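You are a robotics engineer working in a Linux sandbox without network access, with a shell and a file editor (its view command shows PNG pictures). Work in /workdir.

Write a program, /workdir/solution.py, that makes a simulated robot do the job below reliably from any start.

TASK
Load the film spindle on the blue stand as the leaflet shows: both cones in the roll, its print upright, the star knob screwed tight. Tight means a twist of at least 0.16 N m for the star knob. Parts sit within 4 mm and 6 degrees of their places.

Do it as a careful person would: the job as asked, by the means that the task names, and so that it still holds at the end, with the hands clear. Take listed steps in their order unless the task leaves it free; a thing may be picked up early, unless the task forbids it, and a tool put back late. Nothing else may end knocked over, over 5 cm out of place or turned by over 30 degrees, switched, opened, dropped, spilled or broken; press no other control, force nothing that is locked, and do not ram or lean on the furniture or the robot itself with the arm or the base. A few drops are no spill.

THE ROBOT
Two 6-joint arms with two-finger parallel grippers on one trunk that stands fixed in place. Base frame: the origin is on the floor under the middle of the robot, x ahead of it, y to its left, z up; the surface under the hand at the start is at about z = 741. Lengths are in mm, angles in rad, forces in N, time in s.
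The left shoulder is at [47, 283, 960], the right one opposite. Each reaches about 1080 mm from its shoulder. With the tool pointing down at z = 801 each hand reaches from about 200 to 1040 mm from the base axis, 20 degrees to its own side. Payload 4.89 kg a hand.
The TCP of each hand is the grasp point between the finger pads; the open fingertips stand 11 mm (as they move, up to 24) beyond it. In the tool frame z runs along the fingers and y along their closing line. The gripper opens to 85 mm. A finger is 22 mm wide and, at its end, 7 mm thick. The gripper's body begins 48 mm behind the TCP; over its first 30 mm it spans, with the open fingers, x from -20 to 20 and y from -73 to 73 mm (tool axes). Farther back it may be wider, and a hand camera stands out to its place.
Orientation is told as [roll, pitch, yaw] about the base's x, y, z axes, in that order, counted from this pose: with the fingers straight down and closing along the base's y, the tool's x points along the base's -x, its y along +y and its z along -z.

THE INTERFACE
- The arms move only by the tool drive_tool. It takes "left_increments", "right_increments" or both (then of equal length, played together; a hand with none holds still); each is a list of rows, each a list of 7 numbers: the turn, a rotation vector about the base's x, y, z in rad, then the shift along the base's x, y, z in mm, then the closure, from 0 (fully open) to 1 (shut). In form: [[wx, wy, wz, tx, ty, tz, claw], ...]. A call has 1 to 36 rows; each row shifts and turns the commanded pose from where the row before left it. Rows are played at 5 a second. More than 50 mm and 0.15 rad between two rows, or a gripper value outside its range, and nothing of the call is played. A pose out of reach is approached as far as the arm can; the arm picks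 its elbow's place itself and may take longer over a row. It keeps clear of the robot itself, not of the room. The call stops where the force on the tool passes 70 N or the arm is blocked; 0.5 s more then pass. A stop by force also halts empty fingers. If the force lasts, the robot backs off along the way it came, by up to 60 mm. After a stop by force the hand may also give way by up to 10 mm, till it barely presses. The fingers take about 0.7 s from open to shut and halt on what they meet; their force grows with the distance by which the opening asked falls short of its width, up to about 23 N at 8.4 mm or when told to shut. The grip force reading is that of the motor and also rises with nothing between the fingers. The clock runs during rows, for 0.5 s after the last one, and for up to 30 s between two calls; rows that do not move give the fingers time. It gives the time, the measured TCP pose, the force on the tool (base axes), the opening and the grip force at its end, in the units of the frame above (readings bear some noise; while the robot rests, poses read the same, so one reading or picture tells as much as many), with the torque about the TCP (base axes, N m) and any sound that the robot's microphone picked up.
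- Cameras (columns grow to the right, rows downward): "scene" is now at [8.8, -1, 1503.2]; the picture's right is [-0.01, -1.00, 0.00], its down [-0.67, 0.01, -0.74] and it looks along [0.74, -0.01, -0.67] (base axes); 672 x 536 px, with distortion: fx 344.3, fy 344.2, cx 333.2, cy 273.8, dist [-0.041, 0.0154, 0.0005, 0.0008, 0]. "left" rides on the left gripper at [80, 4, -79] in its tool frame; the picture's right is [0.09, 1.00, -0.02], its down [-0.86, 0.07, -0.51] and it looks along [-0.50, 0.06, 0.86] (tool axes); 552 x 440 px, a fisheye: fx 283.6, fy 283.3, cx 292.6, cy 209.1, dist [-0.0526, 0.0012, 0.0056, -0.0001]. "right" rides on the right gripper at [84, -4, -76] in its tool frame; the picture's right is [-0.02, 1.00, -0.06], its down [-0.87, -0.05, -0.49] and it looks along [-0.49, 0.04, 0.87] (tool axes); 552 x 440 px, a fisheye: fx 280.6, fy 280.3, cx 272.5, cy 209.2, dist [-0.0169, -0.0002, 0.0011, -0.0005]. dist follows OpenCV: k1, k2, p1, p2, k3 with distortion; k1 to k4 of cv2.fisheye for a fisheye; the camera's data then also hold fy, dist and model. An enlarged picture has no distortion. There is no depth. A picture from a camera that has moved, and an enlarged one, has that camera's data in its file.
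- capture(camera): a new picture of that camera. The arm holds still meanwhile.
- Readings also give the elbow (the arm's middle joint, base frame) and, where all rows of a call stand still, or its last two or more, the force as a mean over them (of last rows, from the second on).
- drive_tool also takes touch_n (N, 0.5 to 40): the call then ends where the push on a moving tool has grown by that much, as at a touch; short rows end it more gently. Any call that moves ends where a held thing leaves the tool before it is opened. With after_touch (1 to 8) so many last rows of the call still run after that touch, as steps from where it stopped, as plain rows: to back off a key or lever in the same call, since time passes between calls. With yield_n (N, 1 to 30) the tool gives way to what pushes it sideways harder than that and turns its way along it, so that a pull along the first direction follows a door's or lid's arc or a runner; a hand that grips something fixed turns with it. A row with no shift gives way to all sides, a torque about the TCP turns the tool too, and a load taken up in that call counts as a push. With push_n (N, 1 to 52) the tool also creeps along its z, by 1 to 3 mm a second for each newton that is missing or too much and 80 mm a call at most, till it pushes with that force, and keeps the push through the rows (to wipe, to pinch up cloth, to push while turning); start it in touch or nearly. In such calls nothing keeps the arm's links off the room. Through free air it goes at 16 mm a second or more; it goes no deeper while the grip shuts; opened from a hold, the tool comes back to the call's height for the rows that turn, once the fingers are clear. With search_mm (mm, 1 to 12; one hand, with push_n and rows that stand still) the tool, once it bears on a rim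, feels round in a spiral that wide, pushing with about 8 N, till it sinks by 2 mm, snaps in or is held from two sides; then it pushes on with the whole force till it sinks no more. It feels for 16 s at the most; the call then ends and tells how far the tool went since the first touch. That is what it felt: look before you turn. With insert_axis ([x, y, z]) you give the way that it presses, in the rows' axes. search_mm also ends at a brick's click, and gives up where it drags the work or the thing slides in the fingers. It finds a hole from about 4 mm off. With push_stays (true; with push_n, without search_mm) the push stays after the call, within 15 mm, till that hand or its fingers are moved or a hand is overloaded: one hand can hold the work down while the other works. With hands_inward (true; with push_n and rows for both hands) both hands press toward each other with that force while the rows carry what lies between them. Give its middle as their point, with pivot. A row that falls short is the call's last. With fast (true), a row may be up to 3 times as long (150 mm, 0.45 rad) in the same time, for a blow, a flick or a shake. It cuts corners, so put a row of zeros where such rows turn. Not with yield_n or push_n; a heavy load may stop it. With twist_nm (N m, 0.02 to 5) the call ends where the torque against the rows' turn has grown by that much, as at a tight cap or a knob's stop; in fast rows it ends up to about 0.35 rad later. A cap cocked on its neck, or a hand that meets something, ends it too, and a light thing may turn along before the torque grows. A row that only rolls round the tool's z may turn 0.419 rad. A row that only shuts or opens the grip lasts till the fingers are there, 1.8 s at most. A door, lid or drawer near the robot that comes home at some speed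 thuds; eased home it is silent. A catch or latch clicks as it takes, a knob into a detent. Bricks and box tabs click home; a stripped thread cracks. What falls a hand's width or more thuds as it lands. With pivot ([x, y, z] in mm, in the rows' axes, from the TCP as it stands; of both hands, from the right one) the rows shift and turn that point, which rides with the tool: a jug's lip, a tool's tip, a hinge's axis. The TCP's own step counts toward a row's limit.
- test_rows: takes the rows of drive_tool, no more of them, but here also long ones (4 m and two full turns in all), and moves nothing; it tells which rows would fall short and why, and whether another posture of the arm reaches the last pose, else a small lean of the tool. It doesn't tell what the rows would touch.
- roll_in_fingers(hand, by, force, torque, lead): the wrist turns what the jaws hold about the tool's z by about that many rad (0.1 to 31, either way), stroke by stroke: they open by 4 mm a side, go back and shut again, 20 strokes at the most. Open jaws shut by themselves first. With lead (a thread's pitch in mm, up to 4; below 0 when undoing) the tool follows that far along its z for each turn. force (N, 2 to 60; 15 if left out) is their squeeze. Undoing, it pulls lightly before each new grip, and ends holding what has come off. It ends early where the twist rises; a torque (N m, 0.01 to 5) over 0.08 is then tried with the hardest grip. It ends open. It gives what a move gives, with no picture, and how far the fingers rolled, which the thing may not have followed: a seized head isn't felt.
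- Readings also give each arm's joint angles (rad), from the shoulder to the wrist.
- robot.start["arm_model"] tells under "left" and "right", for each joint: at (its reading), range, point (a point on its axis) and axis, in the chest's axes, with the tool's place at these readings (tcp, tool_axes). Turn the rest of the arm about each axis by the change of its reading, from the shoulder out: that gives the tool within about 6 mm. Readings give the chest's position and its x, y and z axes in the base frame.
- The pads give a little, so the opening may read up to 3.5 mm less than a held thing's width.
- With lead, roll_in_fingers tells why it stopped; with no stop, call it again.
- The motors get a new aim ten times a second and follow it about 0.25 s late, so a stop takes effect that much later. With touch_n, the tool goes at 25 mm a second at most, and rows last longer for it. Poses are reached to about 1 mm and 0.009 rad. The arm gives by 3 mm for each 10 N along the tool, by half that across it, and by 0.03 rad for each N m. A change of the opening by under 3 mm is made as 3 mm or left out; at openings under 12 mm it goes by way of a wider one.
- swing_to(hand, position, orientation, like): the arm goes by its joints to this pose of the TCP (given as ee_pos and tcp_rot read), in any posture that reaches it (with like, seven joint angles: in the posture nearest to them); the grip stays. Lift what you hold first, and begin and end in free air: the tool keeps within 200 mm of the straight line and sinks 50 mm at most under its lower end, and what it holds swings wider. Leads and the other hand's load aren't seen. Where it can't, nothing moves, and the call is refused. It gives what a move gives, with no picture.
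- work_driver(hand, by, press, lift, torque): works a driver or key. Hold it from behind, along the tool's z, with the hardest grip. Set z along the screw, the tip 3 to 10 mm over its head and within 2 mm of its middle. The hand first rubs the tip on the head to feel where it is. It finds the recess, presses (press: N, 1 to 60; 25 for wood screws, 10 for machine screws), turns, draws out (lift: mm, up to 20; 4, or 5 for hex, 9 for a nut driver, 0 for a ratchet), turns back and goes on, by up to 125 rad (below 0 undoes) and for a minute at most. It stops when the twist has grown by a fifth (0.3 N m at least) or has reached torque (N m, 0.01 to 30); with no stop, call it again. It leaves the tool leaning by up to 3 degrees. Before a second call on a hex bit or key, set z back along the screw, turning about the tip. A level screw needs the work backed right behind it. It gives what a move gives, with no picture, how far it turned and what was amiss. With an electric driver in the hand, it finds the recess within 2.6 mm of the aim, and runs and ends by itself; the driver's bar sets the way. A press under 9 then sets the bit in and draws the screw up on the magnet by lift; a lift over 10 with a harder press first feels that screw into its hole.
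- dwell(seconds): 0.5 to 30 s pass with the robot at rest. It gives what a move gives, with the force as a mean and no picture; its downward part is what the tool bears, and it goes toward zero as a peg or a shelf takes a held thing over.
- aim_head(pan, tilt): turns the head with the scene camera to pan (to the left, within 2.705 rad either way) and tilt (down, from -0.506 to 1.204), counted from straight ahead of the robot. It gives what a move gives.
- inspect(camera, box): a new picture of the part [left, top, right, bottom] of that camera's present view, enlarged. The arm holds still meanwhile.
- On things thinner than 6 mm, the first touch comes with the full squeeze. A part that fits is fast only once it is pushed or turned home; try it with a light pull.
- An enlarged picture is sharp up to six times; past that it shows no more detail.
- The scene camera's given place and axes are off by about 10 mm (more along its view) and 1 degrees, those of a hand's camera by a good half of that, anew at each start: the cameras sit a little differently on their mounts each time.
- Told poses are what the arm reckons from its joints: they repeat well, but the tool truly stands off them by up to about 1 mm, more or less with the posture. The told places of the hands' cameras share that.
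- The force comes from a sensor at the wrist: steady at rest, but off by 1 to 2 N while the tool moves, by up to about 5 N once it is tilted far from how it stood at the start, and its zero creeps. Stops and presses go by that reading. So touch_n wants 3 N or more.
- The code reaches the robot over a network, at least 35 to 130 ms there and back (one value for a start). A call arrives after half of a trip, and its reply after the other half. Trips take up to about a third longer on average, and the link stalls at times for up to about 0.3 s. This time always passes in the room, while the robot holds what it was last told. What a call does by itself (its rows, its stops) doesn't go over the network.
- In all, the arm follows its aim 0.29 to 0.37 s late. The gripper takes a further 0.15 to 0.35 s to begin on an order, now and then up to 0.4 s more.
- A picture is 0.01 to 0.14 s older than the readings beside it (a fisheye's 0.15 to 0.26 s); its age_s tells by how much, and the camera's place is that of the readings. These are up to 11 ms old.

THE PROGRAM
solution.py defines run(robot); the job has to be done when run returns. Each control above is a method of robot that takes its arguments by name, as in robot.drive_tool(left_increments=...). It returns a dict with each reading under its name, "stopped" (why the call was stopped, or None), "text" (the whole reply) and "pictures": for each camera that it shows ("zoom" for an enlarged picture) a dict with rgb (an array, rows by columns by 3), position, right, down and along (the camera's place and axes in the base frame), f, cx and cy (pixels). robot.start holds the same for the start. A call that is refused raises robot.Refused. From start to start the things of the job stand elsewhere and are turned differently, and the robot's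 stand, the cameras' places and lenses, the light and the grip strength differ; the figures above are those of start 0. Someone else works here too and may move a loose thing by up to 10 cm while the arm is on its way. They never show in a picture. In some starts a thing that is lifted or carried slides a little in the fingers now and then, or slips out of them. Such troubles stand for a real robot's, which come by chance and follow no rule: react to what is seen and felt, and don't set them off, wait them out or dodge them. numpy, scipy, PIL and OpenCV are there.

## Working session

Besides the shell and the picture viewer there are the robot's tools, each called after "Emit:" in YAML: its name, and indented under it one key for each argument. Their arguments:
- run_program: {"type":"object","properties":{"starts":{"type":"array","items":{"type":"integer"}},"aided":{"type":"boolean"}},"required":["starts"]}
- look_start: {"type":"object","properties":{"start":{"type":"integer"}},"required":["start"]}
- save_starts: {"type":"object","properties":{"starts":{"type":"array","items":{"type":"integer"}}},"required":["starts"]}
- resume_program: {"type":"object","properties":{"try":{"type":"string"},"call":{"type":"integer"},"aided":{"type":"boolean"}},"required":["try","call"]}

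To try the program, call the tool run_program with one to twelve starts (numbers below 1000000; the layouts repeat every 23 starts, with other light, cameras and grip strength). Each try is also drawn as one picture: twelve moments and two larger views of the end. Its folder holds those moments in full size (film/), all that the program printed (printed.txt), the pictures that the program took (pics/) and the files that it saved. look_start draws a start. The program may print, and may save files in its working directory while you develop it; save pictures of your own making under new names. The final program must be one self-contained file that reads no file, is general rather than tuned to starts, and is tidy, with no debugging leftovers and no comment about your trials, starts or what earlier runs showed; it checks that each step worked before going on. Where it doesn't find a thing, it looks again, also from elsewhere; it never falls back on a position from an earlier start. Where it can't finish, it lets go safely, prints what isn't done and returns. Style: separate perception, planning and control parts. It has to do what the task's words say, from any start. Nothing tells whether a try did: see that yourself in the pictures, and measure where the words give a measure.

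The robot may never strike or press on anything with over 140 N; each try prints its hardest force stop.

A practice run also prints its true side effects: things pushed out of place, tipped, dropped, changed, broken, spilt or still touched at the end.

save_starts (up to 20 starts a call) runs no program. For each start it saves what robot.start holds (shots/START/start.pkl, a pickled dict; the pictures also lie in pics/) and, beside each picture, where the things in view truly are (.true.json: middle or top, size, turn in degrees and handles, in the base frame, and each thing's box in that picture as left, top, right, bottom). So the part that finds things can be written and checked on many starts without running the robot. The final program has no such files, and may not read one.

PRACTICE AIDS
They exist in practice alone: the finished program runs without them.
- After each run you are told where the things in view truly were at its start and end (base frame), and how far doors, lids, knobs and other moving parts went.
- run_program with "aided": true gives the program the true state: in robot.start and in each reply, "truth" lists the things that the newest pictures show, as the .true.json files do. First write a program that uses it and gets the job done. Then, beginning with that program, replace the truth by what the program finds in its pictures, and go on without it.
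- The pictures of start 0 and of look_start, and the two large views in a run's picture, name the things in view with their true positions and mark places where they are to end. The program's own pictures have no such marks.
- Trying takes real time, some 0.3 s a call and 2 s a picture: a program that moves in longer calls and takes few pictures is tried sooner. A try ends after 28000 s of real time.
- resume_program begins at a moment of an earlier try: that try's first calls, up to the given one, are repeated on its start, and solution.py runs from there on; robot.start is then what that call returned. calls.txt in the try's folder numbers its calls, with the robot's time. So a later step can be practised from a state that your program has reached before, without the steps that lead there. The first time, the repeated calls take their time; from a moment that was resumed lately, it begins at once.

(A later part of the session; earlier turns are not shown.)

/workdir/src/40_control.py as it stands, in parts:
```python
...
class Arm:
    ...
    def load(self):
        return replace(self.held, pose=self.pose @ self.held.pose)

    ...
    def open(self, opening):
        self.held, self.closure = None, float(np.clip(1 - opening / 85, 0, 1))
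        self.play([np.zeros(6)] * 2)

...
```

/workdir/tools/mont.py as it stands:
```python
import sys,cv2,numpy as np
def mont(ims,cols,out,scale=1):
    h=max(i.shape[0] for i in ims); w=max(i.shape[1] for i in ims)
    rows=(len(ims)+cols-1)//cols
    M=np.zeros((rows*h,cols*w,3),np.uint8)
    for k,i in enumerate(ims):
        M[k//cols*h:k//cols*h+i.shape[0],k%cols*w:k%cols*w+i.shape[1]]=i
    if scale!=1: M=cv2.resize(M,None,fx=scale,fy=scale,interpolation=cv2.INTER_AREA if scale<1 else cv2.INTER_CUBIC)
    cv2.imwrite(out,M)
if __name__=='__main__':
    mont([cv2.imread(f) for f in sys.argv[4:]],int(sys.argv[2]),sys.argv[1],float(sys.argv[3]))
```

```bash
cd /workdir && cat src/10_geometry.py
```

```text
"""Loads the film spindle on the blue stand in the leaflet's order.

Geometry    frames, and the shapes of the parts and of the hand
Perception  finds things by colour and measures them by fitting their edges
Planning    chooses arms, grasps and heights that are in reach and clear
Control     moves the arms, and runs and checks the steps of the job

Lengths are in mm, angles in rad, forces in N and torques in N m.
"""
from collections import namedtuple
from contextlib import contextmanager
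from copy import copy
from dataclasses import dataclass, replace
from functools import cached_property, lru_cache
from itertools import chain, product, takewhile

import cv2
import numpy as np
from scipy.optimize import least_squares
from scipy.spatial.transform import Rotation

# =============================================================================
# Geometry
# =============================================================================

DEG = np.pi / 180
X, Y, UP = np.eye(3)
FINGERS_DOWN = np.diag([-1.0, 1.0, -1.0])
HAND_EYE = np.array([82.0, 0.0, -78.0])  # about where a hand's camera sits in the tool frame


def turn(vector):
    return Rotation.from_rotvec(vector).as_matrix()


def turn_between(start, end):
    return Rotation.from_matrix(end @ start.T).as_rotvec()


def norm(vectors):
    return np.linalg.norm(vectors, axis=-1)


def unit(vectors):
    return vectors / (norm(vectors)[..., None] + 1e-12)


def wrap(angle, period=2 * np.pi):
    return (angle + period / 2) % period - period / 2


def bearing(vector):
    return np.arctan2(vector[..., 1], vector[..., 0])


def ramp(value, zero, one):
    return np.clip((value - zero) / (one - zero), 0, 1)


def attitude(azimuth, lean=0.0):
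    """The tool's axes with the fingers leaning from straight down toward azimuth."""
    return turn(UP * azimuth) @ turn(-Y * lean) @ FINGERS_DOWN


def slope(axis):
    """The angle of an axis from the upright."""
    return np.arccos(np.clip(axis[2], -1, 1))


def tipped(toward, angle):
    """The base's axes, tipped by angle toward that bearing."""
    return turn(turn(UP * toward) @ Y * angle)


class Pose:
    """A rigid frame: its axes (the columns of rot) and its origin."""

    def __init__(self, rot=np.eye(3), pos=(0, 0, 0)):
        self.rot, self.pos = rot, np.array(pos, float)

    @staticmethod
    def of(shift_and_turn):
        return Pose(turn(shift_and_turn[3:6]), shift_and_turn[:3])

    def __matmul__(self, other):
        return Pose(self.rot @ other.rot, self.apply(other.pos))

    def inverse(self):
        return Pose(self.rot.T, -self.pos @ self.rot)

    def apply(self, points):
        return np.asarray(points) @ self.rot.T + self.pos

    def local(self, points):
        return (points - self.pos) @ self.rot

    def shifted(self, shift):
        return Pose(self.rot, self.pos + shift)

    def at_height(self, z):
        return Pose(self.rot, (*self.pos[:2], z))

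    def turned(self, vector, about):
        rot = turn(vector)
        return Pose(rot @ self.rot, about + rot @ (self.pos - about))

    def toward(self, other, share):
        rot = turn(turn_between(self.rot, other.rot) * share) @ self.rot
        return Pose(rot, self.pos + (other.pos - self.pos) * share)


def circle(angle):
    return np.ones_like(angle)


def star(angle):
    return 1 + 0.115 * np.cos(6 * angle)


def square(corner):
    """The outline of a square of half side 1 with rounded corners."""
    def outline(angle):
        off, flat = np.abs(wrap(angle, np.pi / 2)), 1 - corner
        middle = flat * (np.cos(off) + np.sin(off))
        arc = middle + np.sqrt(np.maximum(middle ** 2 - 2 * flat ** 2 + corner ** 2, 0))
        return np.where(np.tan(off) <= flat, 1 / np.cos(off), arc)
    return outline


SHARP_SQUARE = square(0.0)


class Layer(namedtuple("Layer", "z0 z1 r0 r1 outline", defaults=[circle])):
    """A slice of a shape between two heights, with its radius at each."""

    def rim(self, z, angle):
        z, angle = np.broadcast_arrays(z, angle)
        radius = np.interp(z, self[:2], self[2:4]) * self.outline(angle)
        return np.stack([radius * np.cos(angle), radius * np.sin(angle), z], -1)

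    def outside(self, points):
        """How far points lie outside the layer's wall."""
        return norm(points[..., :2]) - norm(self.rim(points[..., 2], bearing(points))[..., :2])


class Shape:
    """Layers round the z axis, and a bore; period is the turn after which it looks the same."""

    def __init__(self, name, layers, bore=None, period=None, reversible=False):
        self.name, self.period, self.reversible = name, period, reversible
        self.layers = [Layer(*layer) for layer in layers]
        self.bore = bore and Layer(*bore)
        self.height = self.layers[-1].z1
        self.radius = max(max(layer.r0, layer.r1) for layer in self.layers)

    @cached_property
    def inverted(self):
        """The same part the other way up."""
        if self.reversible:
            return self

        def invert(layer):
            return self.height - layer.z1, self.height - layer.z0, layer.r1, layer.r0, layer.outline

        other = Shape(self.name, map(invert, self.layers[::-1]), self.bore and invert(self.bore), self.period)
        other.inverted = self
        return other

    @cached_property
    def skin(self):
        """Points spread over the outer wall."""
        rings = [(layer, z) for layer in self.layers
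                 for z in np.linspace(layer.z0, layer.z1, int((layer.z1 - layer.z0) / 15) + 2)]
        return np.vstack([layer.rim(z, np.linspace(z, z + 2 * np.pi, int(layer.r0 / 3) + 2, endpoint=False))
                          for layer, z in rings])

    def hides(self, points, eye, slack=0.3):
        rays, hidden = eye - points + 1e-9, np.zeros(len(points), bool)
        nearest = -np.sum(points[:, :2] * rays[:, :2], 1) / norm(rays[:, :2]) ** 2
        for layer in self.layers:
            ends = (np.array([[layer.z0 + slack], [layer.z1 - slack]]) - points[:, 2]) / rays[:, 2]
            first, last = np.sort(ends, 0).clip(0, 1)
            probes = points + np.stack([first, nearest.clip(first, last), last])[..., None] * rays
            solid = (last > first) & (layer.outside(probes) < -slack).any(0)
            if self.bore:
                solid &= (self.bore.outside(probes) > slack).any(0)
            hidden |= solid
        return hidden

    def edges(self, eye):
        """Points on the edges that show from eye, and the edges' directions there."""
        points, ahead, rings = [], [], set()
        around = np.arange(0, 360, 1.0) * DEG
        for layer in self.layers + ([self.bore] if self.bore else []):
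            for z, radius in ((layer.z0, layer.r0), (layer.z1, layer.r1)):
                if (z, radius) not in rings:
                    rings.add((z, radius))
                    angles = np.linspace(0, 2 * np.pi, int(18 * radius ** 0.5), endpoint=False) + 0.03
                    points.append(layer.rim(z, angles))
                    ahead.append(layer.rim(z, angles + 0.005))
            if layer is not self.bore and layer.z1 - layer.z0 > 4:
                sides = wrap(bearing(layer.rim(layer.z0, around) - eye) - bearing(-eye))
                uprights = around[45::90] if layer.outline is SHARP_SQUARE else around[[sides.argmin(), sides.argmax()]]
                heights = np.linspace(layer.z0, layer.z1, int(3.5 * (layer.z1 - layer.z0) ** 0.5))[1:-1]
                points += [layer.rim(heights, angle) for angle in uprights]
                ahead += [layer.rim(heights + 0.1, angle) for angle in uprights]
        points, ahead = np.vstack(points), np.vstack(ahead)
        shown = ~self.hides(points, eye)
        return points[shown], unit(ahead - points)[shown]


STAND = Shape("stand", [(0, 9, 76, 76, square(0.16)), (9, 27, 23, 23)],
              bore=(9, 27, 6.6, 6.6, SHARP_SQUARE), period=90 * DEG)
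HOLDER = Shape("holder", [(0, 25, 38, 38, square(0.16))], period=90 * DEG)
SPINDLE = Shape("spindle", [(0, 18, 5.66, 5.66, SHARP_SQUARE), (18, 23, 12.32, 12.32), (23, 187.5, 6.46, 6.46),
                            (187.5, 190, 6.46, 4.2), (190, 205.5, 4.2, 4.2), (205.5, 207, 4.2, 3.2)],
                period=90 * DEG)
PULLEY = Shape("brass pulley", [(0, 2, 25.5, 25.5), (2, 5.65, 25.5, 22), (5.65, 9.3, 22, 25.5),
                                (9.3, 11.3, 25.5, 25.5)], bore=(0, 11.3, 7.5, 7.5), reversible=True)
PLATE = Shape("side plate", [(0, 11, 23.75, 23.75), (11, 20.5, 23.75, 32.75), (20.5, 23.7, 32.75, 32.75),
                             (23.7, 27.3, 64.5, 64.5), (27.3, 37, 19.75, 19.75)], bore=(0, 37, 7.5, 7.5))
ROLL = Shape("film roll", [(0, 124, 50, 50)], bore=(0, 124, 36.3, 36.3))
DISC = Shape("red disc", [(0, 7.6, 21, 21)], bore=(0, 7.6, 7.5, 7.5), reversible=True)
KNOB = Shape("star knob", [(0, 9.9, 9.35, 9.35), (9.9, 20.9, 19.45, 19.45, star)],
             bore=(0, 20.9, 5.05, 5.05), period=60 * DEG)
LEAFLET = Shape("leaflet", [(0, 300, 270, 205, SHARP_SQUARE)])


@dataclass(frozen=True, eq=False)
class Thing:
    """A shape at a place, at some scale; support is the share of its edges that were seen."""
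    shape: Shape
    pose: Pose
    scale: float = 1.0
    support: float = 0.0

    def on_axis(self, height):
        return self.pose.apply(UP * height * self.scale)

    @property
    def axis(self):
        return self.pose.rot[:, 2]

    @cached_property
    def frame(self):
        """The base's axes at the thing's bottom, tipped the shortest way onto its axis."""
        return Pose(tipped(bearing(self.axis), slope(self.axis)), self.bottom)

    @property
    def yaw(self):
        return bearing(self.pose.rot[:, 0] @ self.frame.rot)

    @property
    def middle(self):
        return self.on_axis(self.shape.height / 2)

    @property
    def bottom(self):
        return self.pose.pos

    @property
    def top(self):
        return self.on_axis(self.shape.height)

    @cached_property
    def inverted(self):
        """The same thing, reckoned from its other end."""
        return replace(self, shape=self.shape.inverted, pose=Pose(self.pose.rot @ turn(X * np.pi), self.top))

    def points(self):
        return self.pose.apply(self.shape.skin * self.scale)

    def shifted(self, shift):
        return replace(self, pose=self.pose.shifted(shift))

    def spun(self, angle):
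        return replace(self, pose=self.pose @ Pose(turn(UP * angle)))

    def hides(self, points, eye):
        return self.shape.hides(self.pose.local(points) / self.scale, self.pose.local(eye) / self.scale)

    def distance(self, points, far=60.0):
        """The least distance of any of the points, up to far."""
        local = self.pose.local(points) / self.scale
        local = local[(norm(local[:, :2]) < 1.42 * self.shape.radius + far)
                      & (np.abs(local[:, 2] - self.shape.height / 2) < self.shape.height / 2 + far)]
        for layer in self.shape.layers if len(local) else ():
            beyond = np.maximum(layer.z0 - local[:, 2], local[:, 2] - layer.z1)
            far = min(far, np.hypot(layer.outside(local).clip(0), beyond.clip(0)).min())
        return far

    def edges(self, eye):
        points, directions = self.shape.edges(self.pose.local(eye) / self.scale)
        return self.pose.apply(points * self.scale), directions @ self.pose.rot.T


def standing(shape, foot, scale, yaw=0.0):
    """The shape standing on the point foot."""
    return Thing(shape, Pose(turn(UP * yaw), foot), scale)


def fingertip_reach(opening):
    """How far the fingertips stand beyond the TCP: they swing on links."""
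    return 24 - 57.15 + np.sqrt(57.15 ** 2 - ((opening - 12) / 2) ** 2)


class Hand(namedtuple("Hand", "pose opening")):
    """The gripper with its camera, as boxes in the tool frame."""

    @property
    def pads(self):
        """About where the fingers bear on what they hold."""
        return self.pose.apply(UP * (fingertip_reach(self.opening) - 6))

    def boxes(self):
        pad, tip = self.opening / 2, fingertip_reach(self.opening)
        finger = np.array([[(-11, pad, tip - 6), (11, pad + 7, tip)],
                           [(-11, pad, tip - 40), (11, pad + 14, tip - 6)],
                           [(-18, pad, -48), (18, pad + 32, tip - 40)],
                           [(-20, 0, -95), (20, max(pad + 32, 64), -45)]])
        body = [[(-38, -38, -190), (38, 38, -90)],
                [(-55, -25, -120), (65, 25, -83)],
                [(65, -18, -115), (100, 18, -80)]]
        return np.sort(np.concatenate([finger, finger * (1, -1, 1), body]), axis=1)

    def points(self):
        return self.pose.apply(self.skin(round(self.opening)))

    @staticmethod
    @lru_cache(maxsize=None)
    def skin(opening):
        points = []
        for low, high in Hand(Pose(), opening).boxes():
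            grid = np.array(list(product(*map(np.linspace, low, high, ((high - low) // 14 + 2).astype(int)))))
            points.append(grid[((grid == low) | (grid == high)).any(1)])
        return np.vstack(points)

    def hides(self, points, eye):
        points, eye = self.pose.local(points), self.pose.local(eye)
        boxes = self.boxes()[:8] + np.array([[-1.0], [1.0]]) * (2.0, -0.7, 2.0)
        ends = np.sort((boxes[:, :, None] - points) / (eye - points + 1e-9), axis=1)
        return (ends[:, 0].max(-1).clip(0, 1) < ends[:, 1].min(-1).clip(0, 1)).any(0)
```

```bash
cd /workdir && for r in runs/03[234]_*/ runs/*start60/; do echo -n "$(basename $r) "; grep " CAL " $r/trace.txt | awk '{a[NR]=$0; n[NR]=$3} END{for(i=1;i<=NR;i++) if(i==NR||n[i+1]==1) printf "%s | ", a[i]; print ""}' | sed -E 's/\[[0-9]+\] CAL //g; s/ +/ /g; s/\] \[[0-9. -]+\] -?[0-9.]+ ([01]\.[0-9]+) \|/] \1 |/g'; done; ls shots | tr '\n' ' '
```

```text
032_start73 4 [ 2.1 -3.2 -2.8] [ 0.5 -5.2 -1.1] 1.0370 | 5 [ 5. -3.8 4.1] [-1.2 0.9 -1.5] 1.0315 | 
032_start80 5 [-0.9 -0.7 -9.4] [ 1.8 -3.3 -1.3] 1.0248 | 5 [-1.7 -1. 1.8] [-3.4 1. -3.1] 1.0208 | 
032_start81 5 [3.9 0.1 8.8] [-1.7 3.1 1.3] 1.0016 | 5 [-3. -0.5 -2.1] [3.4 3.8 0.1] 0.9980 | 
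032_start82 5 [ 4.2 -1.6 -3.9] [-2.3 -0.7 3.4] 0.9861 | 5 [ 1.8 0.3 -1.4] [3.8 0.3 0.4] 0.9913 | 
032_start83 5 [ 4. -1.1 -9.4] [-2.5 -7.3 -1.6] 0.9891 | 5 [-1.3 -6.7 4.6] [-0.8 -2.9 -5.5] 0.9847 | 
032_start84 5 [-1.2 2.3 0.8] [0.4 0.6 1.6] 0.9701 | 5 [-2.3 -3.7 3.7] [-2.8 0.9 -0.2] 0.9635 | 
032_start85 5 [-6.4 -3.6 -2.4] [-0.8 -6. -1. ] 1.0114 | 5 [ 1.5 -4.1 2.8] [1.1 4.5 2.4] 1.0161 | 
032_start86 5 [ 1.6 0. 10.4] [-2.8 -0.6 2.1] 1.0050 | 5 [ 4.3 3.7 -8. ] [-5.3 -2.3 -3.8] 1.0049 | 
032_start87 5 [-4.9 -2.3 -1.9] [-2. -1.2 -2.5] 1.0210 | 5 [ 1.1 -3.7 -4.7] [ 3.2 2.1 -1.8] 1.0173 | 
032_start88 5 [ 0.8 -4.1 10.6] [ 3.4 -2. 0.4] 1.0053 | 5 [ -0.5 -5.4 -14.5] [-0.5 3.2 2.8] 1.0110 | 
032_start92 5 [-0.8 -2.3 6.4] [ 4.5 -3.1 1.4] 1.0340 | 5 [ 6.4 -3.4 -5.1] [ 0. 3.1 -0. ] 1.0345 | 
032_start93 5 [-2.1 -1.9 -1.1] [ 0.7 0.3 -4.1] 0.9984 | 5 [ -1.3 -4.1 -11.3] [-4.3 2.7 -0.2] 0.9989 | 
033_start100 5 [ 1.3 0.7 -14.5] [ 5.3 1.8 -1.8] 0.9992 | 5 [-3.1 -4.3 -2. ] [-1.2 -2.6 -0.5] 1.0042 | 
033_start101 5 [ 5. 2.3 13.5] [-1. -8. 1.9] 0.9933 | 5 [ 1.9 -2.1 6.7] [-0.2 -1.7 1.8] 0.9949 | 
033_start102 5 [-3. 6.9 -5.3] [2.7 3.5 0.7] 0.9773 | 5 [ 5.1 -2.1 -2.3] [6.3 7.3 1.8] 0.9838 | 
033_start103 5 [-8.9 -9.3 -2.8] [-0.4 1.6 8.1] 1.0095 | 5 [ 2.3 -3.9 13.2] [-0.4 -1.3 4.8] 1.0391 | 
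033_start104 5 [-1.2 -4.2 1.5] [-1.1 5.7 2.4] 1.0007 | 5 [-5.6 -3.7 4.8] [-1.4 -3.4 0.7] 1.0030 | 
033_start105 5 [-6.4 -1.7 4.4] [-2.7 2.4 -2.2] 0.9857 | 5 [ 0.6 -3.1 4. ] [-2.6 -1.6 3.7] 0.9912 | 
033_start94 5 [-1.3 -6. -5.8] [ 2.1 -2.2 -3.7] 1.0421 | 5 [ 1.1 -7. -2.1] [10.1 -0.5 1. ] 1.0467 | 
033_start95 5 [ 3.8 -2.8 6.7] [-3.5 3.2 2.6] 1.0350 | 5 [ -1.2 -4.2 -12.9] [-0.2 3.6 1.7] 1.0433 | 
033_start96 5 [ 3.9 -4.3 9.6] [-0.7 -1.3 4.7] 1.0330 | 5 [-3.1 3.9 -9.1] [ 0. -1.8 -1. ] 1.0345 | 
033_start97 5 [-2.4 5.1 2.7] [ 1.5 -7.7 2.6] 1.0159 | 5 [ 2.5 -2.8 -15.9] [4.2 5.2 2.6] 1.0205 | 
033_start98 5 [ 8.9 0.1 10.4] [-7. 6.5 4.1] 0.9949 | 5 [ 5.3 -2.7 5.7] [-2.6 6.3 -1.4] 0.9993 | 
033_start99 5 [ 1.9 -2.8 -13.8] [ 0.3 5.1 -1.7] 0.9990 | 5 [-3.3 -5.9 3.3] [ 1.2 0.5 -0.2] 0.9944 | 
034_start106 5 [-4.6 -2.3 5.9] [ 0.6 -0.3 -1.6] 0.9855 | 5 [ 2.2 -4.6 -8.4] [6.2 2.5 2.2] 0.9871 | 
034_start108 5 [ 4.9 -3.2 1.5] [ 0.6 -0.9 -1.5] 1.0162 | 5 [-5.5 -3.7 0.2] [ 5.1 -0.6 -0.8] 1.0191 | 
034_start110 5 [-0.1 0.3 6.6] [ 2.6 -2.8 1.8] 1.0212 | 5 [ 1.7 0.9 -2.7] [-0.5 3.4 -0.8] 1.0193 | 
034_start111 5 [-0.6 -2.7 15.1] [ 0.1 -1.8 -1.1] 1.0062 | 5 [-4.4 0.4 -0.7] [-5.2 5. 0.3] 1.0127 | 
034_start115 5 [ 7.7 -0.7 -2.1] [-4.5 2. 0.1] 1.0342 | 5 [-2.5 -1.3 -2.5] [ 0.6 -5.7 1.9] 1.0365 | 
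034_start116 5 [-1.1 -5.9 -1.2] [-2.4 -0.9 1.6] 1.0079 | 5 [ 8.9 -0.2 1.1] [-0.5 2. 3. ] 1.0047 | 
034_start117 5 [-0.5 -5.3 -4.3] [2.4 4.4 0.4] 1.0417 | 5 [ 1.2 3.2 -8.6] [0. 1.2 0.4] 1.0469 | 
034_start118 5 [-2.1 -3. 11.6] [ 1.2 -1.3 -2.5] 1.0438 | 5 [ 4.9 -2.6 5.3] [5. 1.7 4.1] 1.0441 | 
034_start119 5 [-0.6 -4.1 21.1] [-1.4 -1.2 -7.9] 1.0031 | 5 [ 3.1 -5.7 -10.8] [-3.4 -0.8 0.1] 1.0373 | 
034_start120 5 [ 0.3 0.6 11.3] [3.3 1.1 4.1] 1.0104 | 5 [ 1.3 0.1 11.3] [-7.7 -6. -6. ] 1.0189 | 
034_start123 5 [-2. -2.6 -4. ] [ 5. 3.5 -2.2] 0.9992 | 5 [ 8.2 -5.7 -2.5] [-4. 4.8 -5.2] 0.9975 | 
034_start129 5 [-5.3 -0.6 3.1] [ 4.3 -4.6 1.8] 0.9845 | 5 [ 0.7 4.7 -8.2] [ 2.7 -2.9 -5.2] 0.9836 | 
028_start60 5 [ 0.2 -1.5 3.8] [ 4.2 0.4 -0.6] 0.9926 | 5 [ 2.2 -0.4 -1.1] [3.6 5. 2.4] 0.9724 | 
029_start60 5 [-0.4 -0.8 3.7] [ 6.3 2.3 -0.5] 0.9933 | 5 [ 1.9 -0.3 -1.5] [3.5 5.8 0.9] 0.9744 | 
031_start60 5 [-0.3 -1.3 3.9] [ 5.4 2.2 -0.1] 0.9915 | 5 [ 2.4 -0.7 -2.2] [3.6 4.7 2.4] 0.9784 | 
0 1 10 11 12 13 14 15 16 17 18 19 2 29 3 30 32 33 34 35 36 38 4 40 5 52 53 55 56 57 58 59 6 61 63 7 75 8 9 98 
```

Emit:
save_starts:
  starts: [60,103,119]

```text
shots/60: start.pkl, 
shots/103: start.pkl, pics/000_scene.true.json, pics/000_right.true.json, pics/000_left.true.json
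shots/119: start.pkl, 
```

```bash
cd /workdir && python3 -c "
import json,glob
for s in (103,98,75,61,63):
    try: T=json.load(open(f'shots/{s}/pics/000_scene.true.json'))
    except Exception as e: print(s,'none'); continue
    T=T if isinstance(T,list) else T.get('things',T)
    print(s,[(t['name'],t.get('size')) for t in T if any(k in t['name'] for k in ('stand','roll','spindle'))])
import pickle
for s in (60,103,119,98,75,61,63,0,1,2):
    S=pickle.load(open(f'shots/{s}/start.pkl','rb'))
    print(s,[(k,round(p['f'],1),round(p['fy'],1),round(p['cx'],1),round(p['cy'],1),p['dist']) for k,p in S['pictures'].items() if k!='scene'])
"; cat src/20_fit.py
```

```text
103 [('spindle', [26.0, 26.0, 213.0]), ('printed film roll', [103.0, 103.0, 128.0]), ('spindle holder', [78.0, 78.0, 26.0])]
98 [('spindle', [25.0, 25.0, 207.0]), ('printed film roll', [100.0, 100.0, 124.0]), ('loading stand', [152.0, 152.0, 27.0]), ('spindle holder', [76.0, 76.0, 25.0])]
75 [('spindle', [25.0, 25.0, 207.0]), ('printed film roll', [100.0, 100.0, 124.0]), ('spindle holder', [76.0, 76.0, 25.0]), ('loading stand', [152.0, 152.0, 27.0])]
61 [('spindle', [24.0, 24.0, 201.0]), ('printed film roll', [97.0, 97.0, 120.0]), ('loading stand', [148.0, 148.0, 26.0])]
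63 [('spindle', [25.0, 25.0, 209.0]), ('printed film roll', [101.0, 101.0, 125.0]), ('spindle holder', [77.0, 77.0, 25.0]), ('loading stand', [154.0, 154.0, 27.0])]
60 [('right', 275.7, 275.4, 282.7, 231.1, array([-0.0052,  0.0107,  0.0029,  0.0008])), ('left', 270.8, 270.5, 278.4, 233.2, array([-0.0367,  0.0026,  0.0007,  0.0008]))]
103 [('right', 272.7, 272.4, 279.2, 221.4, array([-0.0546,  0.0281,  0.0016,  0.0003])), ('left', 269.8, 269.5, 260.4, 210.5, array([-0.0362,  0.0172, -0.0017, -0.0005]))]
119 [('right', 281.8, 281.6, 273.5, 226.0, array([-0.0562,  0.0081,  0.004 ,  0.0003])), ('left', 293.8, 293.6, 283.2, 223.1, array([-0.0454,  0.0133, -0.0011, -0.0002]))]
98 [('right', 277.1, 276.9, 271.7, 223.7, array([ 0.0016,  0.0228,  0.0011, -0.0003])), ('left', 284.6, 284.4, 289.6, 232.1, array([-0.0223,  0.0052, -0.0001,  0.0005]))]
75 [('right', 260.0, 259.8, 288.2, 233.2, array([0.0044, 0.0109, 0.0013, 0.0001])), ('left', 281.5, 281.2, 279.6, 225.5, array([-0.0356,  0.0074,  0.0053,  0.0001]))]
61 [('right', 256.5, 256.3, 286.2, 220.5, array([ 0.0119, -0.011 , -0.0008,  0.    ])), ('left', 264.9, 264.7, 273.6, 228.4, array([-0.0336,  0.0016,  0.0032, -0.    ]))]
63 [('right', 265.7, 265.5, 262.8, 216.2, array([-0.0025,  0.0022,  0.0023, -0.0001])), ('left', 274.3, 274.0, 275.1, 214.5, array([-0.0516,  0.0121,  0.0007,  0.0002]))]
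0 [('right', 280.6, 280.3, 272.5, 209.2, array([-0.0169, -0.0002,  0.0011, -0.0005])), ('left', 283.6, 283.3, 292.6, 209.1, array([-0.0526,  0.0012,  0.0056, -0.0001]))]
1 [('right', 267.4, 267.1, 280.2, 213.6, array([-0.0267, -0.0048, -0.0002,  0.0001])), ('left', 278.3, 278.0, 275.0, 225.2, array([-0.0315,  0.0001,  0.0006,  0.    ]))]
2 [('right', 287.5, 287.2, 284.5, 216.3, array([-0.0227, -0.0011,  0.0022,  0.0005])), ('left', 272.5, 272.2, 263.7, 231.5, array([-0.0073,  0.0084,  0.0012,  0.0004]))]


# =============================================================================
# Perception
# =============================================================================

class View:
    """A picture and its camera; error is how far the camera truly sits from its told place."""

    def __init__(self, picture, error=Pose(), blockers=()):
        self.picture, self.blockers = picture, blockers
        axes = np.column_stack([picture[name] for name in ("right", "down", "along")])
        self.told = Pose(Rotation.from_matrix(axes).as_matrix(), picture["position"])
        self.camera = self.told @ error
        self.size = np.array(picture["rgb"].shape[1::-1])
        self.gradients, self.maps = {}, None

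    def project(self, points):
        lens, local = self.picture, self.camera.local(points)
        flat, depth = local[..., :2], np.maximum(local[..., 2:], 1.0)
        if lens.get("model") == "fisheye":
            angle = np.arctan2(norm(flat)[..., None], depth)
            flat = unit(flat) * angle * np.polyval([*lens["dist"][::-1], 1], angle ** 2)
        else:
            k1, k2 = lens.get("dist", (0, 0))[:2]
            flat = flat / depth
            flat = flat * np.polyval([k2, k1, 1], norm(flat)[..., None] ** 2)
        return flat * (lens["f"], lens.get("fy", lens["f"])) + (lens["cx"], lens["cy"])

    def shows(self, points):
        pixels = self.project(points)
        return ((pixels > 3) & (pixels < self.size - 4)).all(-1)

    def sees(self, points, blockers=()):
        """Which points lie in the picture, hidden neither by the camera's own hand nor by the blockers."""
        seen = self.shows(points)
        for blocker in (*self.blockers, *blockers):
            seen[seen] = ~blocker.hides(points[seen], self.camera.pos)
        return seen

    def pixel_size(self, point):
        return self.camera.local(point)[2] / self.picture["f"]

    def at_height(self, point, z):
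        """Where the line of sight through the point meets the height z."""
        ray = point - self.camera.pos
        return point + ray * (z - point[2]) / ray[2]

    def sample(self, image, points):
        """What an image of this view holds at a grid of points."""
        return cv2.remap(image, self.project(points).astype(np.float32), None, cv2.INTER_LINEAR)

    def edge_strength(self, pixels, normals, offsets, blur):
        """How clearly an edge runs across each normal at each offset; about 1 is faint."""
        blur = round(float(np.clip(blur, 0.9, 12)), 1)
        if blur not in self.gradients:
            smooth = cv2.GaussianBlur(np.sqrt(self.picture["rgb"].astype(np.float32) + 12), (0, 0), blur)
            gradients = [cv2.Sobel(smooth, -1, 1 - k, k, scale=blur / 8) for k in (0, 1)]
            grain = np.median(norm(gradients[0][::5, ::5]))
            self.gradients[blur] = [gradient / max(3.5 * grain, 0.12) for gradient in gradients]
        grid = (pixels[:, None] + offsets[:, None] * normals[:, None]).astype(np.float32)
        du, dv = (cv2.remap(gradient, grid, None, cv2.INTER_LINEAR) for gradient in self.gradients[blur])
        nu, nv = normals.T[..., None, None]
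        return np.maximum(norm(du * nu + dv * nv) - 1.5 * norm(dv * nu - du * nv), 0)


class EdgeFit:
    """Lays a thing's edges on those in some views.

    spread tells how unsure the guess is: shifts along and turns about the axes
    of frame, then the scale. The unknowns are counted in units of their spread.
    """

    def __init__(self, views, guess, frame, spread, blockers=()):
        self.views, self.guess, self.frame, self.blockers = views, guess, frame, blockers
        self.spread = np.diag(spread)[np.array(spread) > 0]
        self.unknowns = np.zeros(len(self.spread))
        self.pixel_sizes = [view.pixel_size(guess.middle) for view in views]
        self.pixel = max(self.pixel_sizes)

    def moved(self, points, unknowns):
        change = unknowns @ self.spread
        return (self.frame @ Pose.of(change)).apply(self.frame.local(points) * (1 + change[6]))

    def thing(self):
        change = self.unknowns @ self.spread
        pose = Pose(turn(self.frame.rot @ change[3:6]) @ self.guess.pose.rot,
                    self.moved(self.guess.pose.pos, self.unknowns))
        return replace(self.guess, pose=pose, scale=self.guess.scale * (1 + change[6]))

    def outline(self, view):
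        """The edges' pixels in a view, their normals, and how each unknown moves them along these."""
        thing = self.thing()
        points, directions = thing.edges(view.camera.pos)
        seen = view.sees(points, self.blockers)
        points, directions = points[seen], directions[seen]
        pixels = view.project(points)
        normals = unit(view.project(points + 0.1 * directions) - pixels)[:, ::-1] * (1, -1)
        guessed = self.guess.pose.apply(thing.pose.local(points) * self.guess.scale / thing.scale)
        rates = [np.sum((view.project(self.moved(guessed, self.unknowns + step)) - pixels) * normals, 1) / 0.01
                 for step in 0.01 * np.eye(len(self.unknowns))]
        return pixels, normals, np.array(rates).T

    def strength(self, outlines, offsets, blur):
        return np.vstack([view.edge_strength(pixels, normals, offsets / size, blur / size)
                          for view, size, (pixels, normals, _) in zip(self.views, self.pixel_sizes, outlines)
                          if len(pixels)])

    def search(self, outlines, rates, share):
        """Tries many changes at once, closing in on those that meet the most edges."""
        step = max(2.5 * share * np.percentile(norm(rates), 90), 4 * self.pixel) / 40
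        strength = self.strength(outlines, np.arange(-50, 51) * step, step)
        merit = cv2.GaussianBlur(cv2.dilate(strength / (strength + 2), np.ones((1, 3))), (9, 1), 1.5)
        merit[:, [0, -1]] = 0
        random, count = np.random.default_rng(0), len(self.unknowns)
        best = np.zeros((1, count))
        for width in (1.1, 0.3, 0.12, 0.05):
            tries = best[random.integers(len(best), size=1500)] + random.normal(0, width * share, (1500, count))
            tries = np.vstack([best, tries])
            places = np.rint(tries @ rates.T / step + 50).astype(int).clip(0, 100)
            scores = merit[np.arange(len(rates)), places].mean(1) - 0.003 * norm(self.unknowns + tries) ** 2
            best = tries[np.argsort(-scores)[:25]]
        self.unknowns = self.unknowns + best[0]

    def refine(self, outlines, rates, reach):
        """Draws the edges onto the nearest clear ones; gives the share that then agree."""
        offsets = np.linspace(-2, 2, 41) * reach
        strength = self.strength(outlines, offsets, 0.2)
        peak = (strength > np.roll(strength, 1, 1)) & (strength >= np.roll(strength, -1, 1)) & (strength > 0.8)
        peak[:, [0, -1]] = False
        liking = peak * np.sqrt(strength) * np.exp(-0.5 * (offsets / reach) ** 2)
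        rows, chosen = np.arange(len(rates)), liking.argmax(1)
        gaps, trust = offsets[chosen], peak[rows, chosen] * ramp(strength[rows, chosen], 0.5, 2)
        noise, step = max(0.5, 1.5 * self.pixel), np.zeros(len(self.unknowns))
        for _ in range(6):
            weights = trust / (1 + ((gaps - rates @ step) / (0.5 * reach)) ** 2) ** 2 / noise ** 2
            weighted = rates.T * weights
            step = np.linalg.solve(weighted @ rates + np.eye(len(step)), weighted @ gaps - self.unknowns)
        self.unknowns = self.unknowns + step
        return float(np.mean(trust * (np.abs(gaps - rates @ step) < reach)))

    def solve(self):
        support, fine = 0.0, max(0.5, 0.9 * self.pixel)
        stages = [(self.search, 1.0), (self.search, 0.3)] + [(self.refine, k * fine) for k in (2.5, 1.5, 1, 1)]
        for stage, width in stages:
            outlines = [self.outline(view) for view in self.views]
            rates = np.vstack([rates * size for (_, _, rates), size in zip(outlines, self.pixel_sizes)])
            if len(rates) < 25:
                return replace(self.guess, support=0.0)
            support = stage(outlines, rates, width)
        return replace(self.thing(), support=support)


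def measure(views, guess, shift, height=0.0, tilt=0.0, yaw=3 * DEG, scale=0.0, blockers=()):
    """Measures a thing, given how unsure each figure of the guess is; height counts along its axis."""
    spread = [shift, shift, height, tilt, tilt, yaw if guess.shape.period else 0, scale]
    pivot = guess.bottom if slope(guess.axis) < DEG else guess.middle
    return EdgeFit(views, guess, Pose(guess.frame.rot, pivot), spread, blockers).solve()


def fit_held(view, guess, hand):
    """Measures a thing in the hand; it moves mostly in the plane of the pads."""
    ahead, lever = unit(np.cross(hand.pose.rot[:, 1], guess.axis)), (hand.pads - guess.bottom) @ guess.axis
    frame = Pose(np.column_stack([ahead, np.cross(guess.axis, ahead), guess.axis]), guess.bottom + guess.axis * lever)
    swing, spin = (1.5 if lever > 50 else 4) * DEG, 3 * DEG if guess.shape.period else 0
    near, wide = (EdgeFit([view], guess, frame, [2 * doubt, 1, 2 * doubt, DEG, swing * doubt, spin, 0]).solve()
                  for doubt in (1, 3))
    return wide if wide.support > near.support + 0.05 else near


def slipped(load, hand):
    """Guesses at how a thing may have swung between the pads, or slid down through them."""
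    closing, spare = hand.pose.rot[:, 1], (load.top - hand.pads) @ load.axis
    swung = [replace(load, pose=load.pose.turned(closing * angle * DEG, hand.pads)) for angle in range(-60, 61, 12)]
    return swung + [load.shifted(-load.axis * slide) for slide in np.arange(10, spare, 10)]


def clearest(things):
    return max(things, key=lambda thing: thing.support)
```

```bash
cd /workdir && cat dev/show.py; S=640 python3 dev/show.py 034_start119 3 8 && cat src/40_control.py
```

```text
from lib import *
SH={s.name:s for s in (STAND,HOLDER,SPINDLE,PULLEY,PLATE,ROLL,DISC,KNOB,LEAFLET)}
SH.update({n+'~':s.inverted for n,s in list(SH.items())})
def dec(e): return Hand(Pose(e[1],e[2]),e[3]) if e[0]=='hand' else Thing(SH[e[0]],Pose(e[1],e[2]),e[3],e[4])
def load(d):
    L=pickle.load(open(glob.glob(f'/workdir/runs/*{d}/log.pkl')[-1] if '/' not in d else d,'rb'))
    return L
def view(l):
    P=dict(l['pic']); P['rgb']=cv2.imdecode(P['rgb'],1); v=View(P)
    if l['fits']: v.camera=Pose(*l['fits'][0]['cam'])
    return v
if __name__=='__main__':
    ims=[]; size=int(os.environ.get('S',480))
    for a in sys.argv[1:]:
        if 'start' in a: L=load(a); continue
        l=L[int(a)]; best={}
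        for f in l['fits']:
            if f['fit'][0] in SH and f['fit'][4]>=best.get(f['fit'][0],[0]*5)[4]: best[f['fit'][0]]=f['fit']
        hd=[dec(b) for f in l['fits'][:1] for b in f['blockers'] if b[0]=='hand']
        ims.append(draw(view(l),[] if os.environ.get('RAW') else [dec(e) for e in best.values()],hd,size,f"{a} {l['tag'][:22]} "+' '.join(f'{e[4]:.2f}' for e in best.values())))
    mont(ims,min(len(ims),1920//size),'/workdir/my/m1.png')
def bench_of(run,i):
    m=load(run)[i]['plan']; b=Bench(); b.z,b.scale,b.table=m['z'],m['scale'],m['table']; b.stand=dec(m['stand']); b.leaflet=m['leaflet'] and dec(m['leaflet'])
    b.loose=[dec(e) for e in m['loose']]; b.stack=[dec(e) for e in m['stack']]; t=dec(m['thing']); t=min(b.loose,key=lambda x:norm(x.middle-t.middle))
    return b,Planner(pickle.load(open('/workdir/shots/1/start.pkl','rb')),b),t


# =============================================================================
# Control
# =============================================================================

class Trouble(Exception):
    """A step did not go as planned."""


@contextmanager
def tolerated():
    """Tells of a trouble within the block, or of a picture that made no sense, and goes on after the block."""
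    try:
        yield
    except (Trouble, ValueError, cv2.error) as trouble:
        print(f"Trouble: {trouble}.")


class Link:
    """The robot's controls, with the newest readings kept."""

    def __init__(self, robot):
        self.robot, self.readings = robot, dict(robot.start)

    def call(self, control, **arguments):
        try:
            reply = getattr(self.robot, control)(**arguments)
        except self.robot.Refused as refusal:
            raise Trouble(f"the robot refused {control}: {refusal}") from refusal
        self.readings.update(reply)
        return reply


class Camera:
    """One of the robot's cameras, on the head or on an arm."""

    def __init__(self, link, name, arm=None):
        self.link, self.name, self.arm, self.error = link, name, arm, Pose()
        self.keep(link.readings["pictures"][name])

    def carrier(self):
        return self.arm.pose if self.arm else Pose()

    def keep(self, picture):
        self.lens, self.mount = picture, self.carrier().inverse() @ View(picture).told

    def capture(self):
        self.keep(self.link.call("capture", camera=self.name)["pictures"][self.name])
        return View(self.lens, self.error)

    def zoom(self, points, margin=0.0):
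        """An enlarged view of the points and what lies within margin of them."""
        whole = View(self.lens)
        whole.camera = self.carrier() @ self.mount @ self.error
        around = margin * unit(np.array(list(product((-1.0, 0.0, 1.0), repeat=3))))
        pixels = whole.project((np.reshape(points, (-1, 1, 3)) + around).reshape(-1, 3))
        low = np.clip(pixels.min(0), 0, whole.size - 40)
        high = np.clip(pixels.max(0), low + 40, whole.size)
        reply = self.link.call("inspect", camera=self.name, box=[int(edge) for edge in (*low, *high)])
        return View(reply["pictures"]["zoom"], self.error, [self.arm.hand] if self.arm else [])


class Arm:
    """An arm with its gripper and camera. All moves aim at absolute poses."""

    def __init__(self, link, side):
        self.link, self.side, self.closure = link, side, 0.0
        self.camera = Camera(link, side, self)
        self.held = None  # the thing in the fingers, placed in the tool frame

    def reading(self, name):
        return np.array(self.link.readings[f"{self.side}_{name}"], float)

    @property
    def pose(self):
        rot = Rotation.from_euler("xyz", self.reading("tcp_rot")).as_matrix()
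        return Pose(rot @ FINGERS_DOWN, self.reading("ee_pos"))

    @property
    def azimuth(self):
        return bearing(np.cross(self.pose.rot[:, 1], UP))

    @property
    def hand(self):
        return Hand(self.pose, float(self.reading("grip_width")))

    @property
    def load(self):
        return replace(self.held, pose=self.pose @ self.held.pose)

    def hold(self, thing):
        self.held = replace(thing, pose=self.pose.inverse() @ thing.pose)

    def holding_at(self, rot, foot):
        """The tool's pose with these axes that has the held thing's underside at foot."""
        return Pose(rot, foot - rot @ self.held.bottom)

    def play(self, rows, **guards):
        """Plays rows of turn and shift; gives why they were stopped, or None."""
        for first in range(0, len(rows), 36):
            chunk = [[*map(float, row), self.closure] for row in rows[first:first + 36]]
            stopped = self.link.call("drive_tool", **{f"{self.side}_increments": chunk}, **guards)["stopped"]
            if self.held and (self.hand.opening < 5 or "left the tool" in (stopped or "")):
                name, self.held = self.held.shape.name, None
                raise Trouble(f"the {name} slipped out of the fingers")
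            if stopped:
                return stopped
        return None

    def rows(self, targets, stride, eased):
        rows, start = [], self.pose
        for target in targets:
            change = np.concatenate([turn_between(start.rot, target.rot), target.pos - start.pos])
            count = int(np.ceil(max(norm(change[:3]) / 0.14, norm(change[3:]) / stride)))
            shares = np.array([0.3, 0.7] + [1.0] * (count - 2) + [0.7, 0.3] if eased and count > 1 else [1.0] * count)
            rows += [change * share / shares.sum() for share in shares]
            start = target
        return rows

    def move(self, *targets, stride=45):
        """Goes through free air by way of the targets and comes to rest at the last."""
        for way in (targets, targets[-1:]):
            stopped = self.play(self.rows(way, stride, True) + [np.zeros(6)] * 2)
            if stopped or not 4 < norm(self.pose.pos - way[-1].pos) < 60:
                break
        if stopped or norm(self.pose.pos - targets[-1].pos) > 8:
            raise Trouble(f"the {self.side} arm did not get where it should ({stopped or 'it fell short'})")

    def trim(self, error):
        """Takes out a small level error; the arm goes by whole millimetres."""
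        shift = np.round(error) * (1, 1, 0)
        if shift.any():
            self.move(self.pose.shifted(shift))

    def swivel(self, pivot, angle, pitch=0.0, **guards):
        """Turns the tool about the upright through pivot, along a thread of that pitch; tells if it was stopped."""
        angles = np.linspace(0, angle, int(abs(angle) / 0.139) + 2)[1:]
        arc = [self.pose.turned(UP * each, pivot).shifted(UP * pitch * each / (2 * np.pi)) for each in angles]
        return self.play(self.rows(arc, 45, False) + [np.zeros(6)] * 2, **guards) is not None

    def torque(self, pivot):
        """The torque on the tool about the upright through pivot, as a mean of some readings."""
        torques = []
        for _ in range(3):
            self.link.call("dwell", seconds=0.5)
            torques.append(self.reading("ft_torque") + np.cross(self.pose.pos - pivot, self.reading("ft_force")) / 1000)
        return np.mean(torques, 0)[2]

    def feel(self, target, force, stride=5):
        """Goes toward target till it meets that force; tells whether it did."""
        return self.play(self.rows([target], stride, False) + [np.zeros(6)], touch_n=force) is not None

    def open(self, opening):
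        self.held, self.closure = None, float(np.clip(1 - opening / 85, 0, 1))
        self.play([np.zeros(6)] * 2)

    def shut(self):
        self.closure = 1.0
        self.play([np.zeros(6)] * 3)


class Body:
    """The head and both arms, moved about by the planner's routes."""

    def __init__(self, robot, bench):
        self.link, self.bench, self.planner = Link(robot), bench, Planner(robot.start, bench)
        self.arms = {side: Arm(self.link, side) for side in ("left", "right")}
        self.head = Camera(self.link, "scene")

    def arms_toward(self, point):
        """The arms, the one whose shoulder is nearer to the point first."""
        return sorted(self.arms.values(), key=lambda arm: norm(self.planner.arms[arm.side].base - point))

    def travel(self, arm, pose):
        self.park(but=arm)
        self.go(arm, pose)

    def go(self, arm, pose):
        arm.move(*self.planner.route(arm.side, arm.pose, pose, arm.hand.opening, arm.held))

    def park(self, but=None):
        """Takes the arms to their sides, out of each other's way and of the head's view."""
        for arm in self.arms.values():
            rest = Pose(attitude(0), (470, 500 if arm.side == "left" else -500, self.bench.travel_height(80)))
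            if arm is not but and norm(arm.pose.pos - rest.pos) > 40:
                self.go(arm, rest)

    def face(self, arm, target, azimuth, lean, distance):
        """Brings the hand's camera to bear on target, at these angles in degrees; tells whether it could."""
        heading = self.planner.arms[arm.side].heading(target)
        pose = self.planner.viewpoint(arm.side, target, heading + azimuth * DEG, lean * DEG, distance)
        if pose:
            self.travel(arm, pose)
        return pose is not None

    def let_go(self, arm):
        """Opens the fingers and draws the hand away and up, clear of what they held."""
        slant = arm.load.axis * (1, 1, 0) if arm.held else np.zeros(3)
        arm.open(min(arm.hand.opening + 16, 85))
        if norm(slant) > 0.3:
            arm.move(arm.pose.shifted(40 * (slant + UP)), stride=10)
        arm.move(*self.planner.corners(self.planner.ascent(arm.side, arm.pose)), stride=35)
        arm.open(85)
```

View /workdir/my/m1.png

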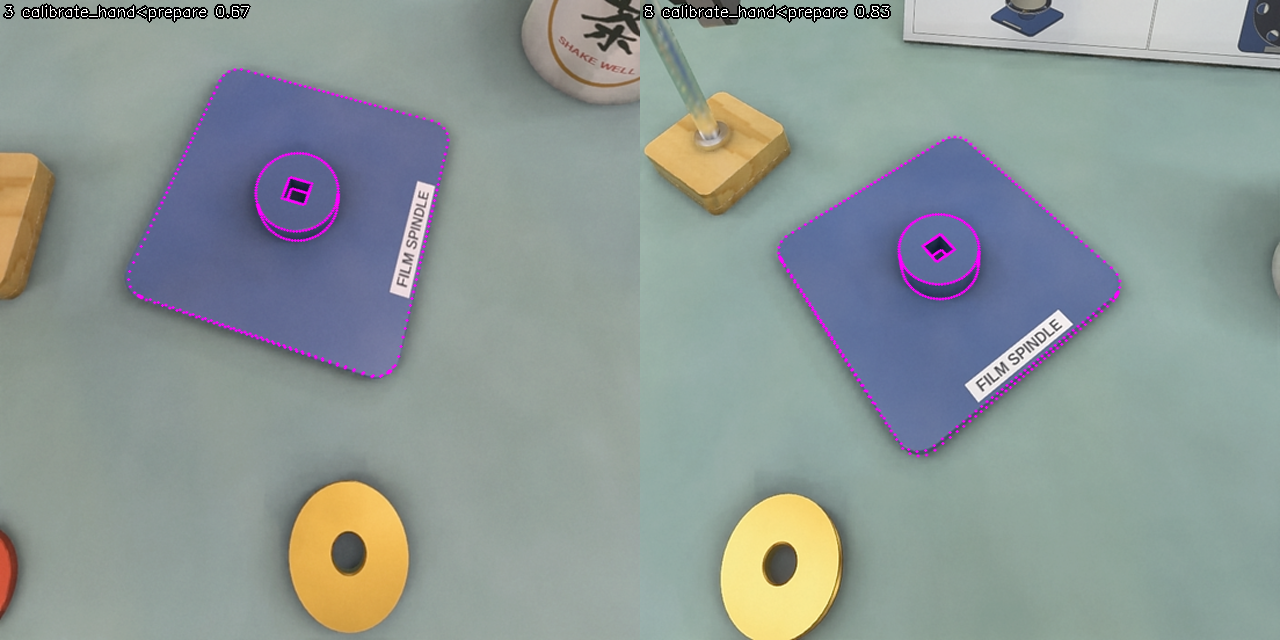

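Emit:
save_starts:
  starts: [80,81,82,84,86,99,101,102,104,105]

```text
shots/80: start.pkl, pics/000_scene.true.json, pics/000_right.true.json, pics/000_left.true.json
shots/81: start.pkl, pics/000_scene.true.json, pics/000_right.true.json, pics/000_left.true.json
shots/82: start.pkl, pics/000_scene.true.json, pics/000_right.true.json, pics/000_left.true.json
shots/84: start.pkl, pics/000_scene.true.json, pics/000_right.true.json, pics/000_left.true.json
shots/86: start.pkl, pics/000_scene.true.json, pics/000_right.true.json, pics/000_left.true.json
shots/99: start.pkl, pics/000_scene.true.json, pics/000_right.true.json, pics/000_left.true.json
shots/101: start.pkl, pics/000_scene.true.json, pics/000_right.true.json, pics/000_left.true.json
shots/102: start.pkl, pics/000_scene.true.json, pics/000_right.true.json, pics/000_left.true.json
shots/104: start.pkl, pics/000_scene.true.json, pics/000_right.true.json, pics/000_left.true.json
shots/105: start.pkl, pics/000_scene.true.json, pics/000_right.true.json, pics/000_left.true.json
```

```bash
cd /workdir/dev && cat lib.py | head -30; cat > calx.py <<'E'
# extracts calibration pictures of all runs into one cache
from show import *
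out={}
for d in sorted(glob.glob('/workdir/runs/03[1234]_*/log.pkl')+glob.glob('/workdir/runs/02[89]_*start60/log.pkl')):
    L=pickle.load(open(d,'rb')); n=d.split('/')[-2]
    out[n]=[l for l in L if l['tag'].startswith('calibrate_hand') and l['fits']]
pickle.dump(out,open('/workdir/my/cal.pkl','wb')); print(len(out))
E
python3 calx.py; ls -la ../my/cal.pkl; nproc
```

```text
import sys,glob,pickle,time,os
sys.path.insert(0,'/workdir/tools')
from mont import mont
for _f in sorted(glob.glob('/workdir/src/*.py')): exec(compile(open(_f).read(),_f,'exec'))
np.set_printoptions(precision=2,suppress=True,linewidth=200)
def draw(view,things,blockers=(),size=480,tag='',crop=None,flip=None):
    im=np.ascontiguousarray(view.picture['rgb'][...,::-1]); im=(255*(im/255.)**0.8).astype(np.uint8)
    o=np.zeros(2)
    if crop is not None:
        uv=view.project(things[0].edges(view.camera.pos)[0]); c=(uv.min(0)+uv.max(0))/2; r=(uv.max(0)-uv.min(0)).max()/2*crop
        o=np.maximum(c-r,0).astype(int); e=(c+r).astype(int); im=im[o[1]:e[1],o[0]:e[0]]
    k=size/max(im.shape); im=cv2.resize(im,None,fx=k,fy=k,interpolation=cv2.INTER_CUBIC if k>1 else cv2.INTER_AREA)
    for t,col in zip(things,[(255,0,255),(0,255,255),(255,255,0),(0,0,255)]*9):
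        p,_=t.edges(view.camera.pos); ok=np.ones(len(p),bool)
        for b in blockers: ok&=~b.hides(p,view.camera.pos)
        for u in (view.project(p[ok])-o+.5)*k-.5:
            if np.abs(u).max()<5000: cv2.circle(im,(int(u[0]*16),int(u[1]*16)),14,col,-1,cv2.LINE_AA,4)
    if flip if flip is not None else view.camera.pos[2]<1400: im=np.ascontiguousarray(im[::-1,::-1])
    cv2.putText(im,tag,(3,16),0,0.5,(0,0,0),3);cv2.putText(im,tag,(3,16),0,0.5,(255,255,255),1)
    return im
def tool(state,h): return Pose(Rotation.from_euler('xyz',state[h+'_tcp_rot']).as_matrix()@FINGERS_DOWN,state[h+'_ee_pos'])
44
-rw-r--r-- 1 agent agent 158196515 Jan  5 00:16 ../my/cal.pkl
2
```

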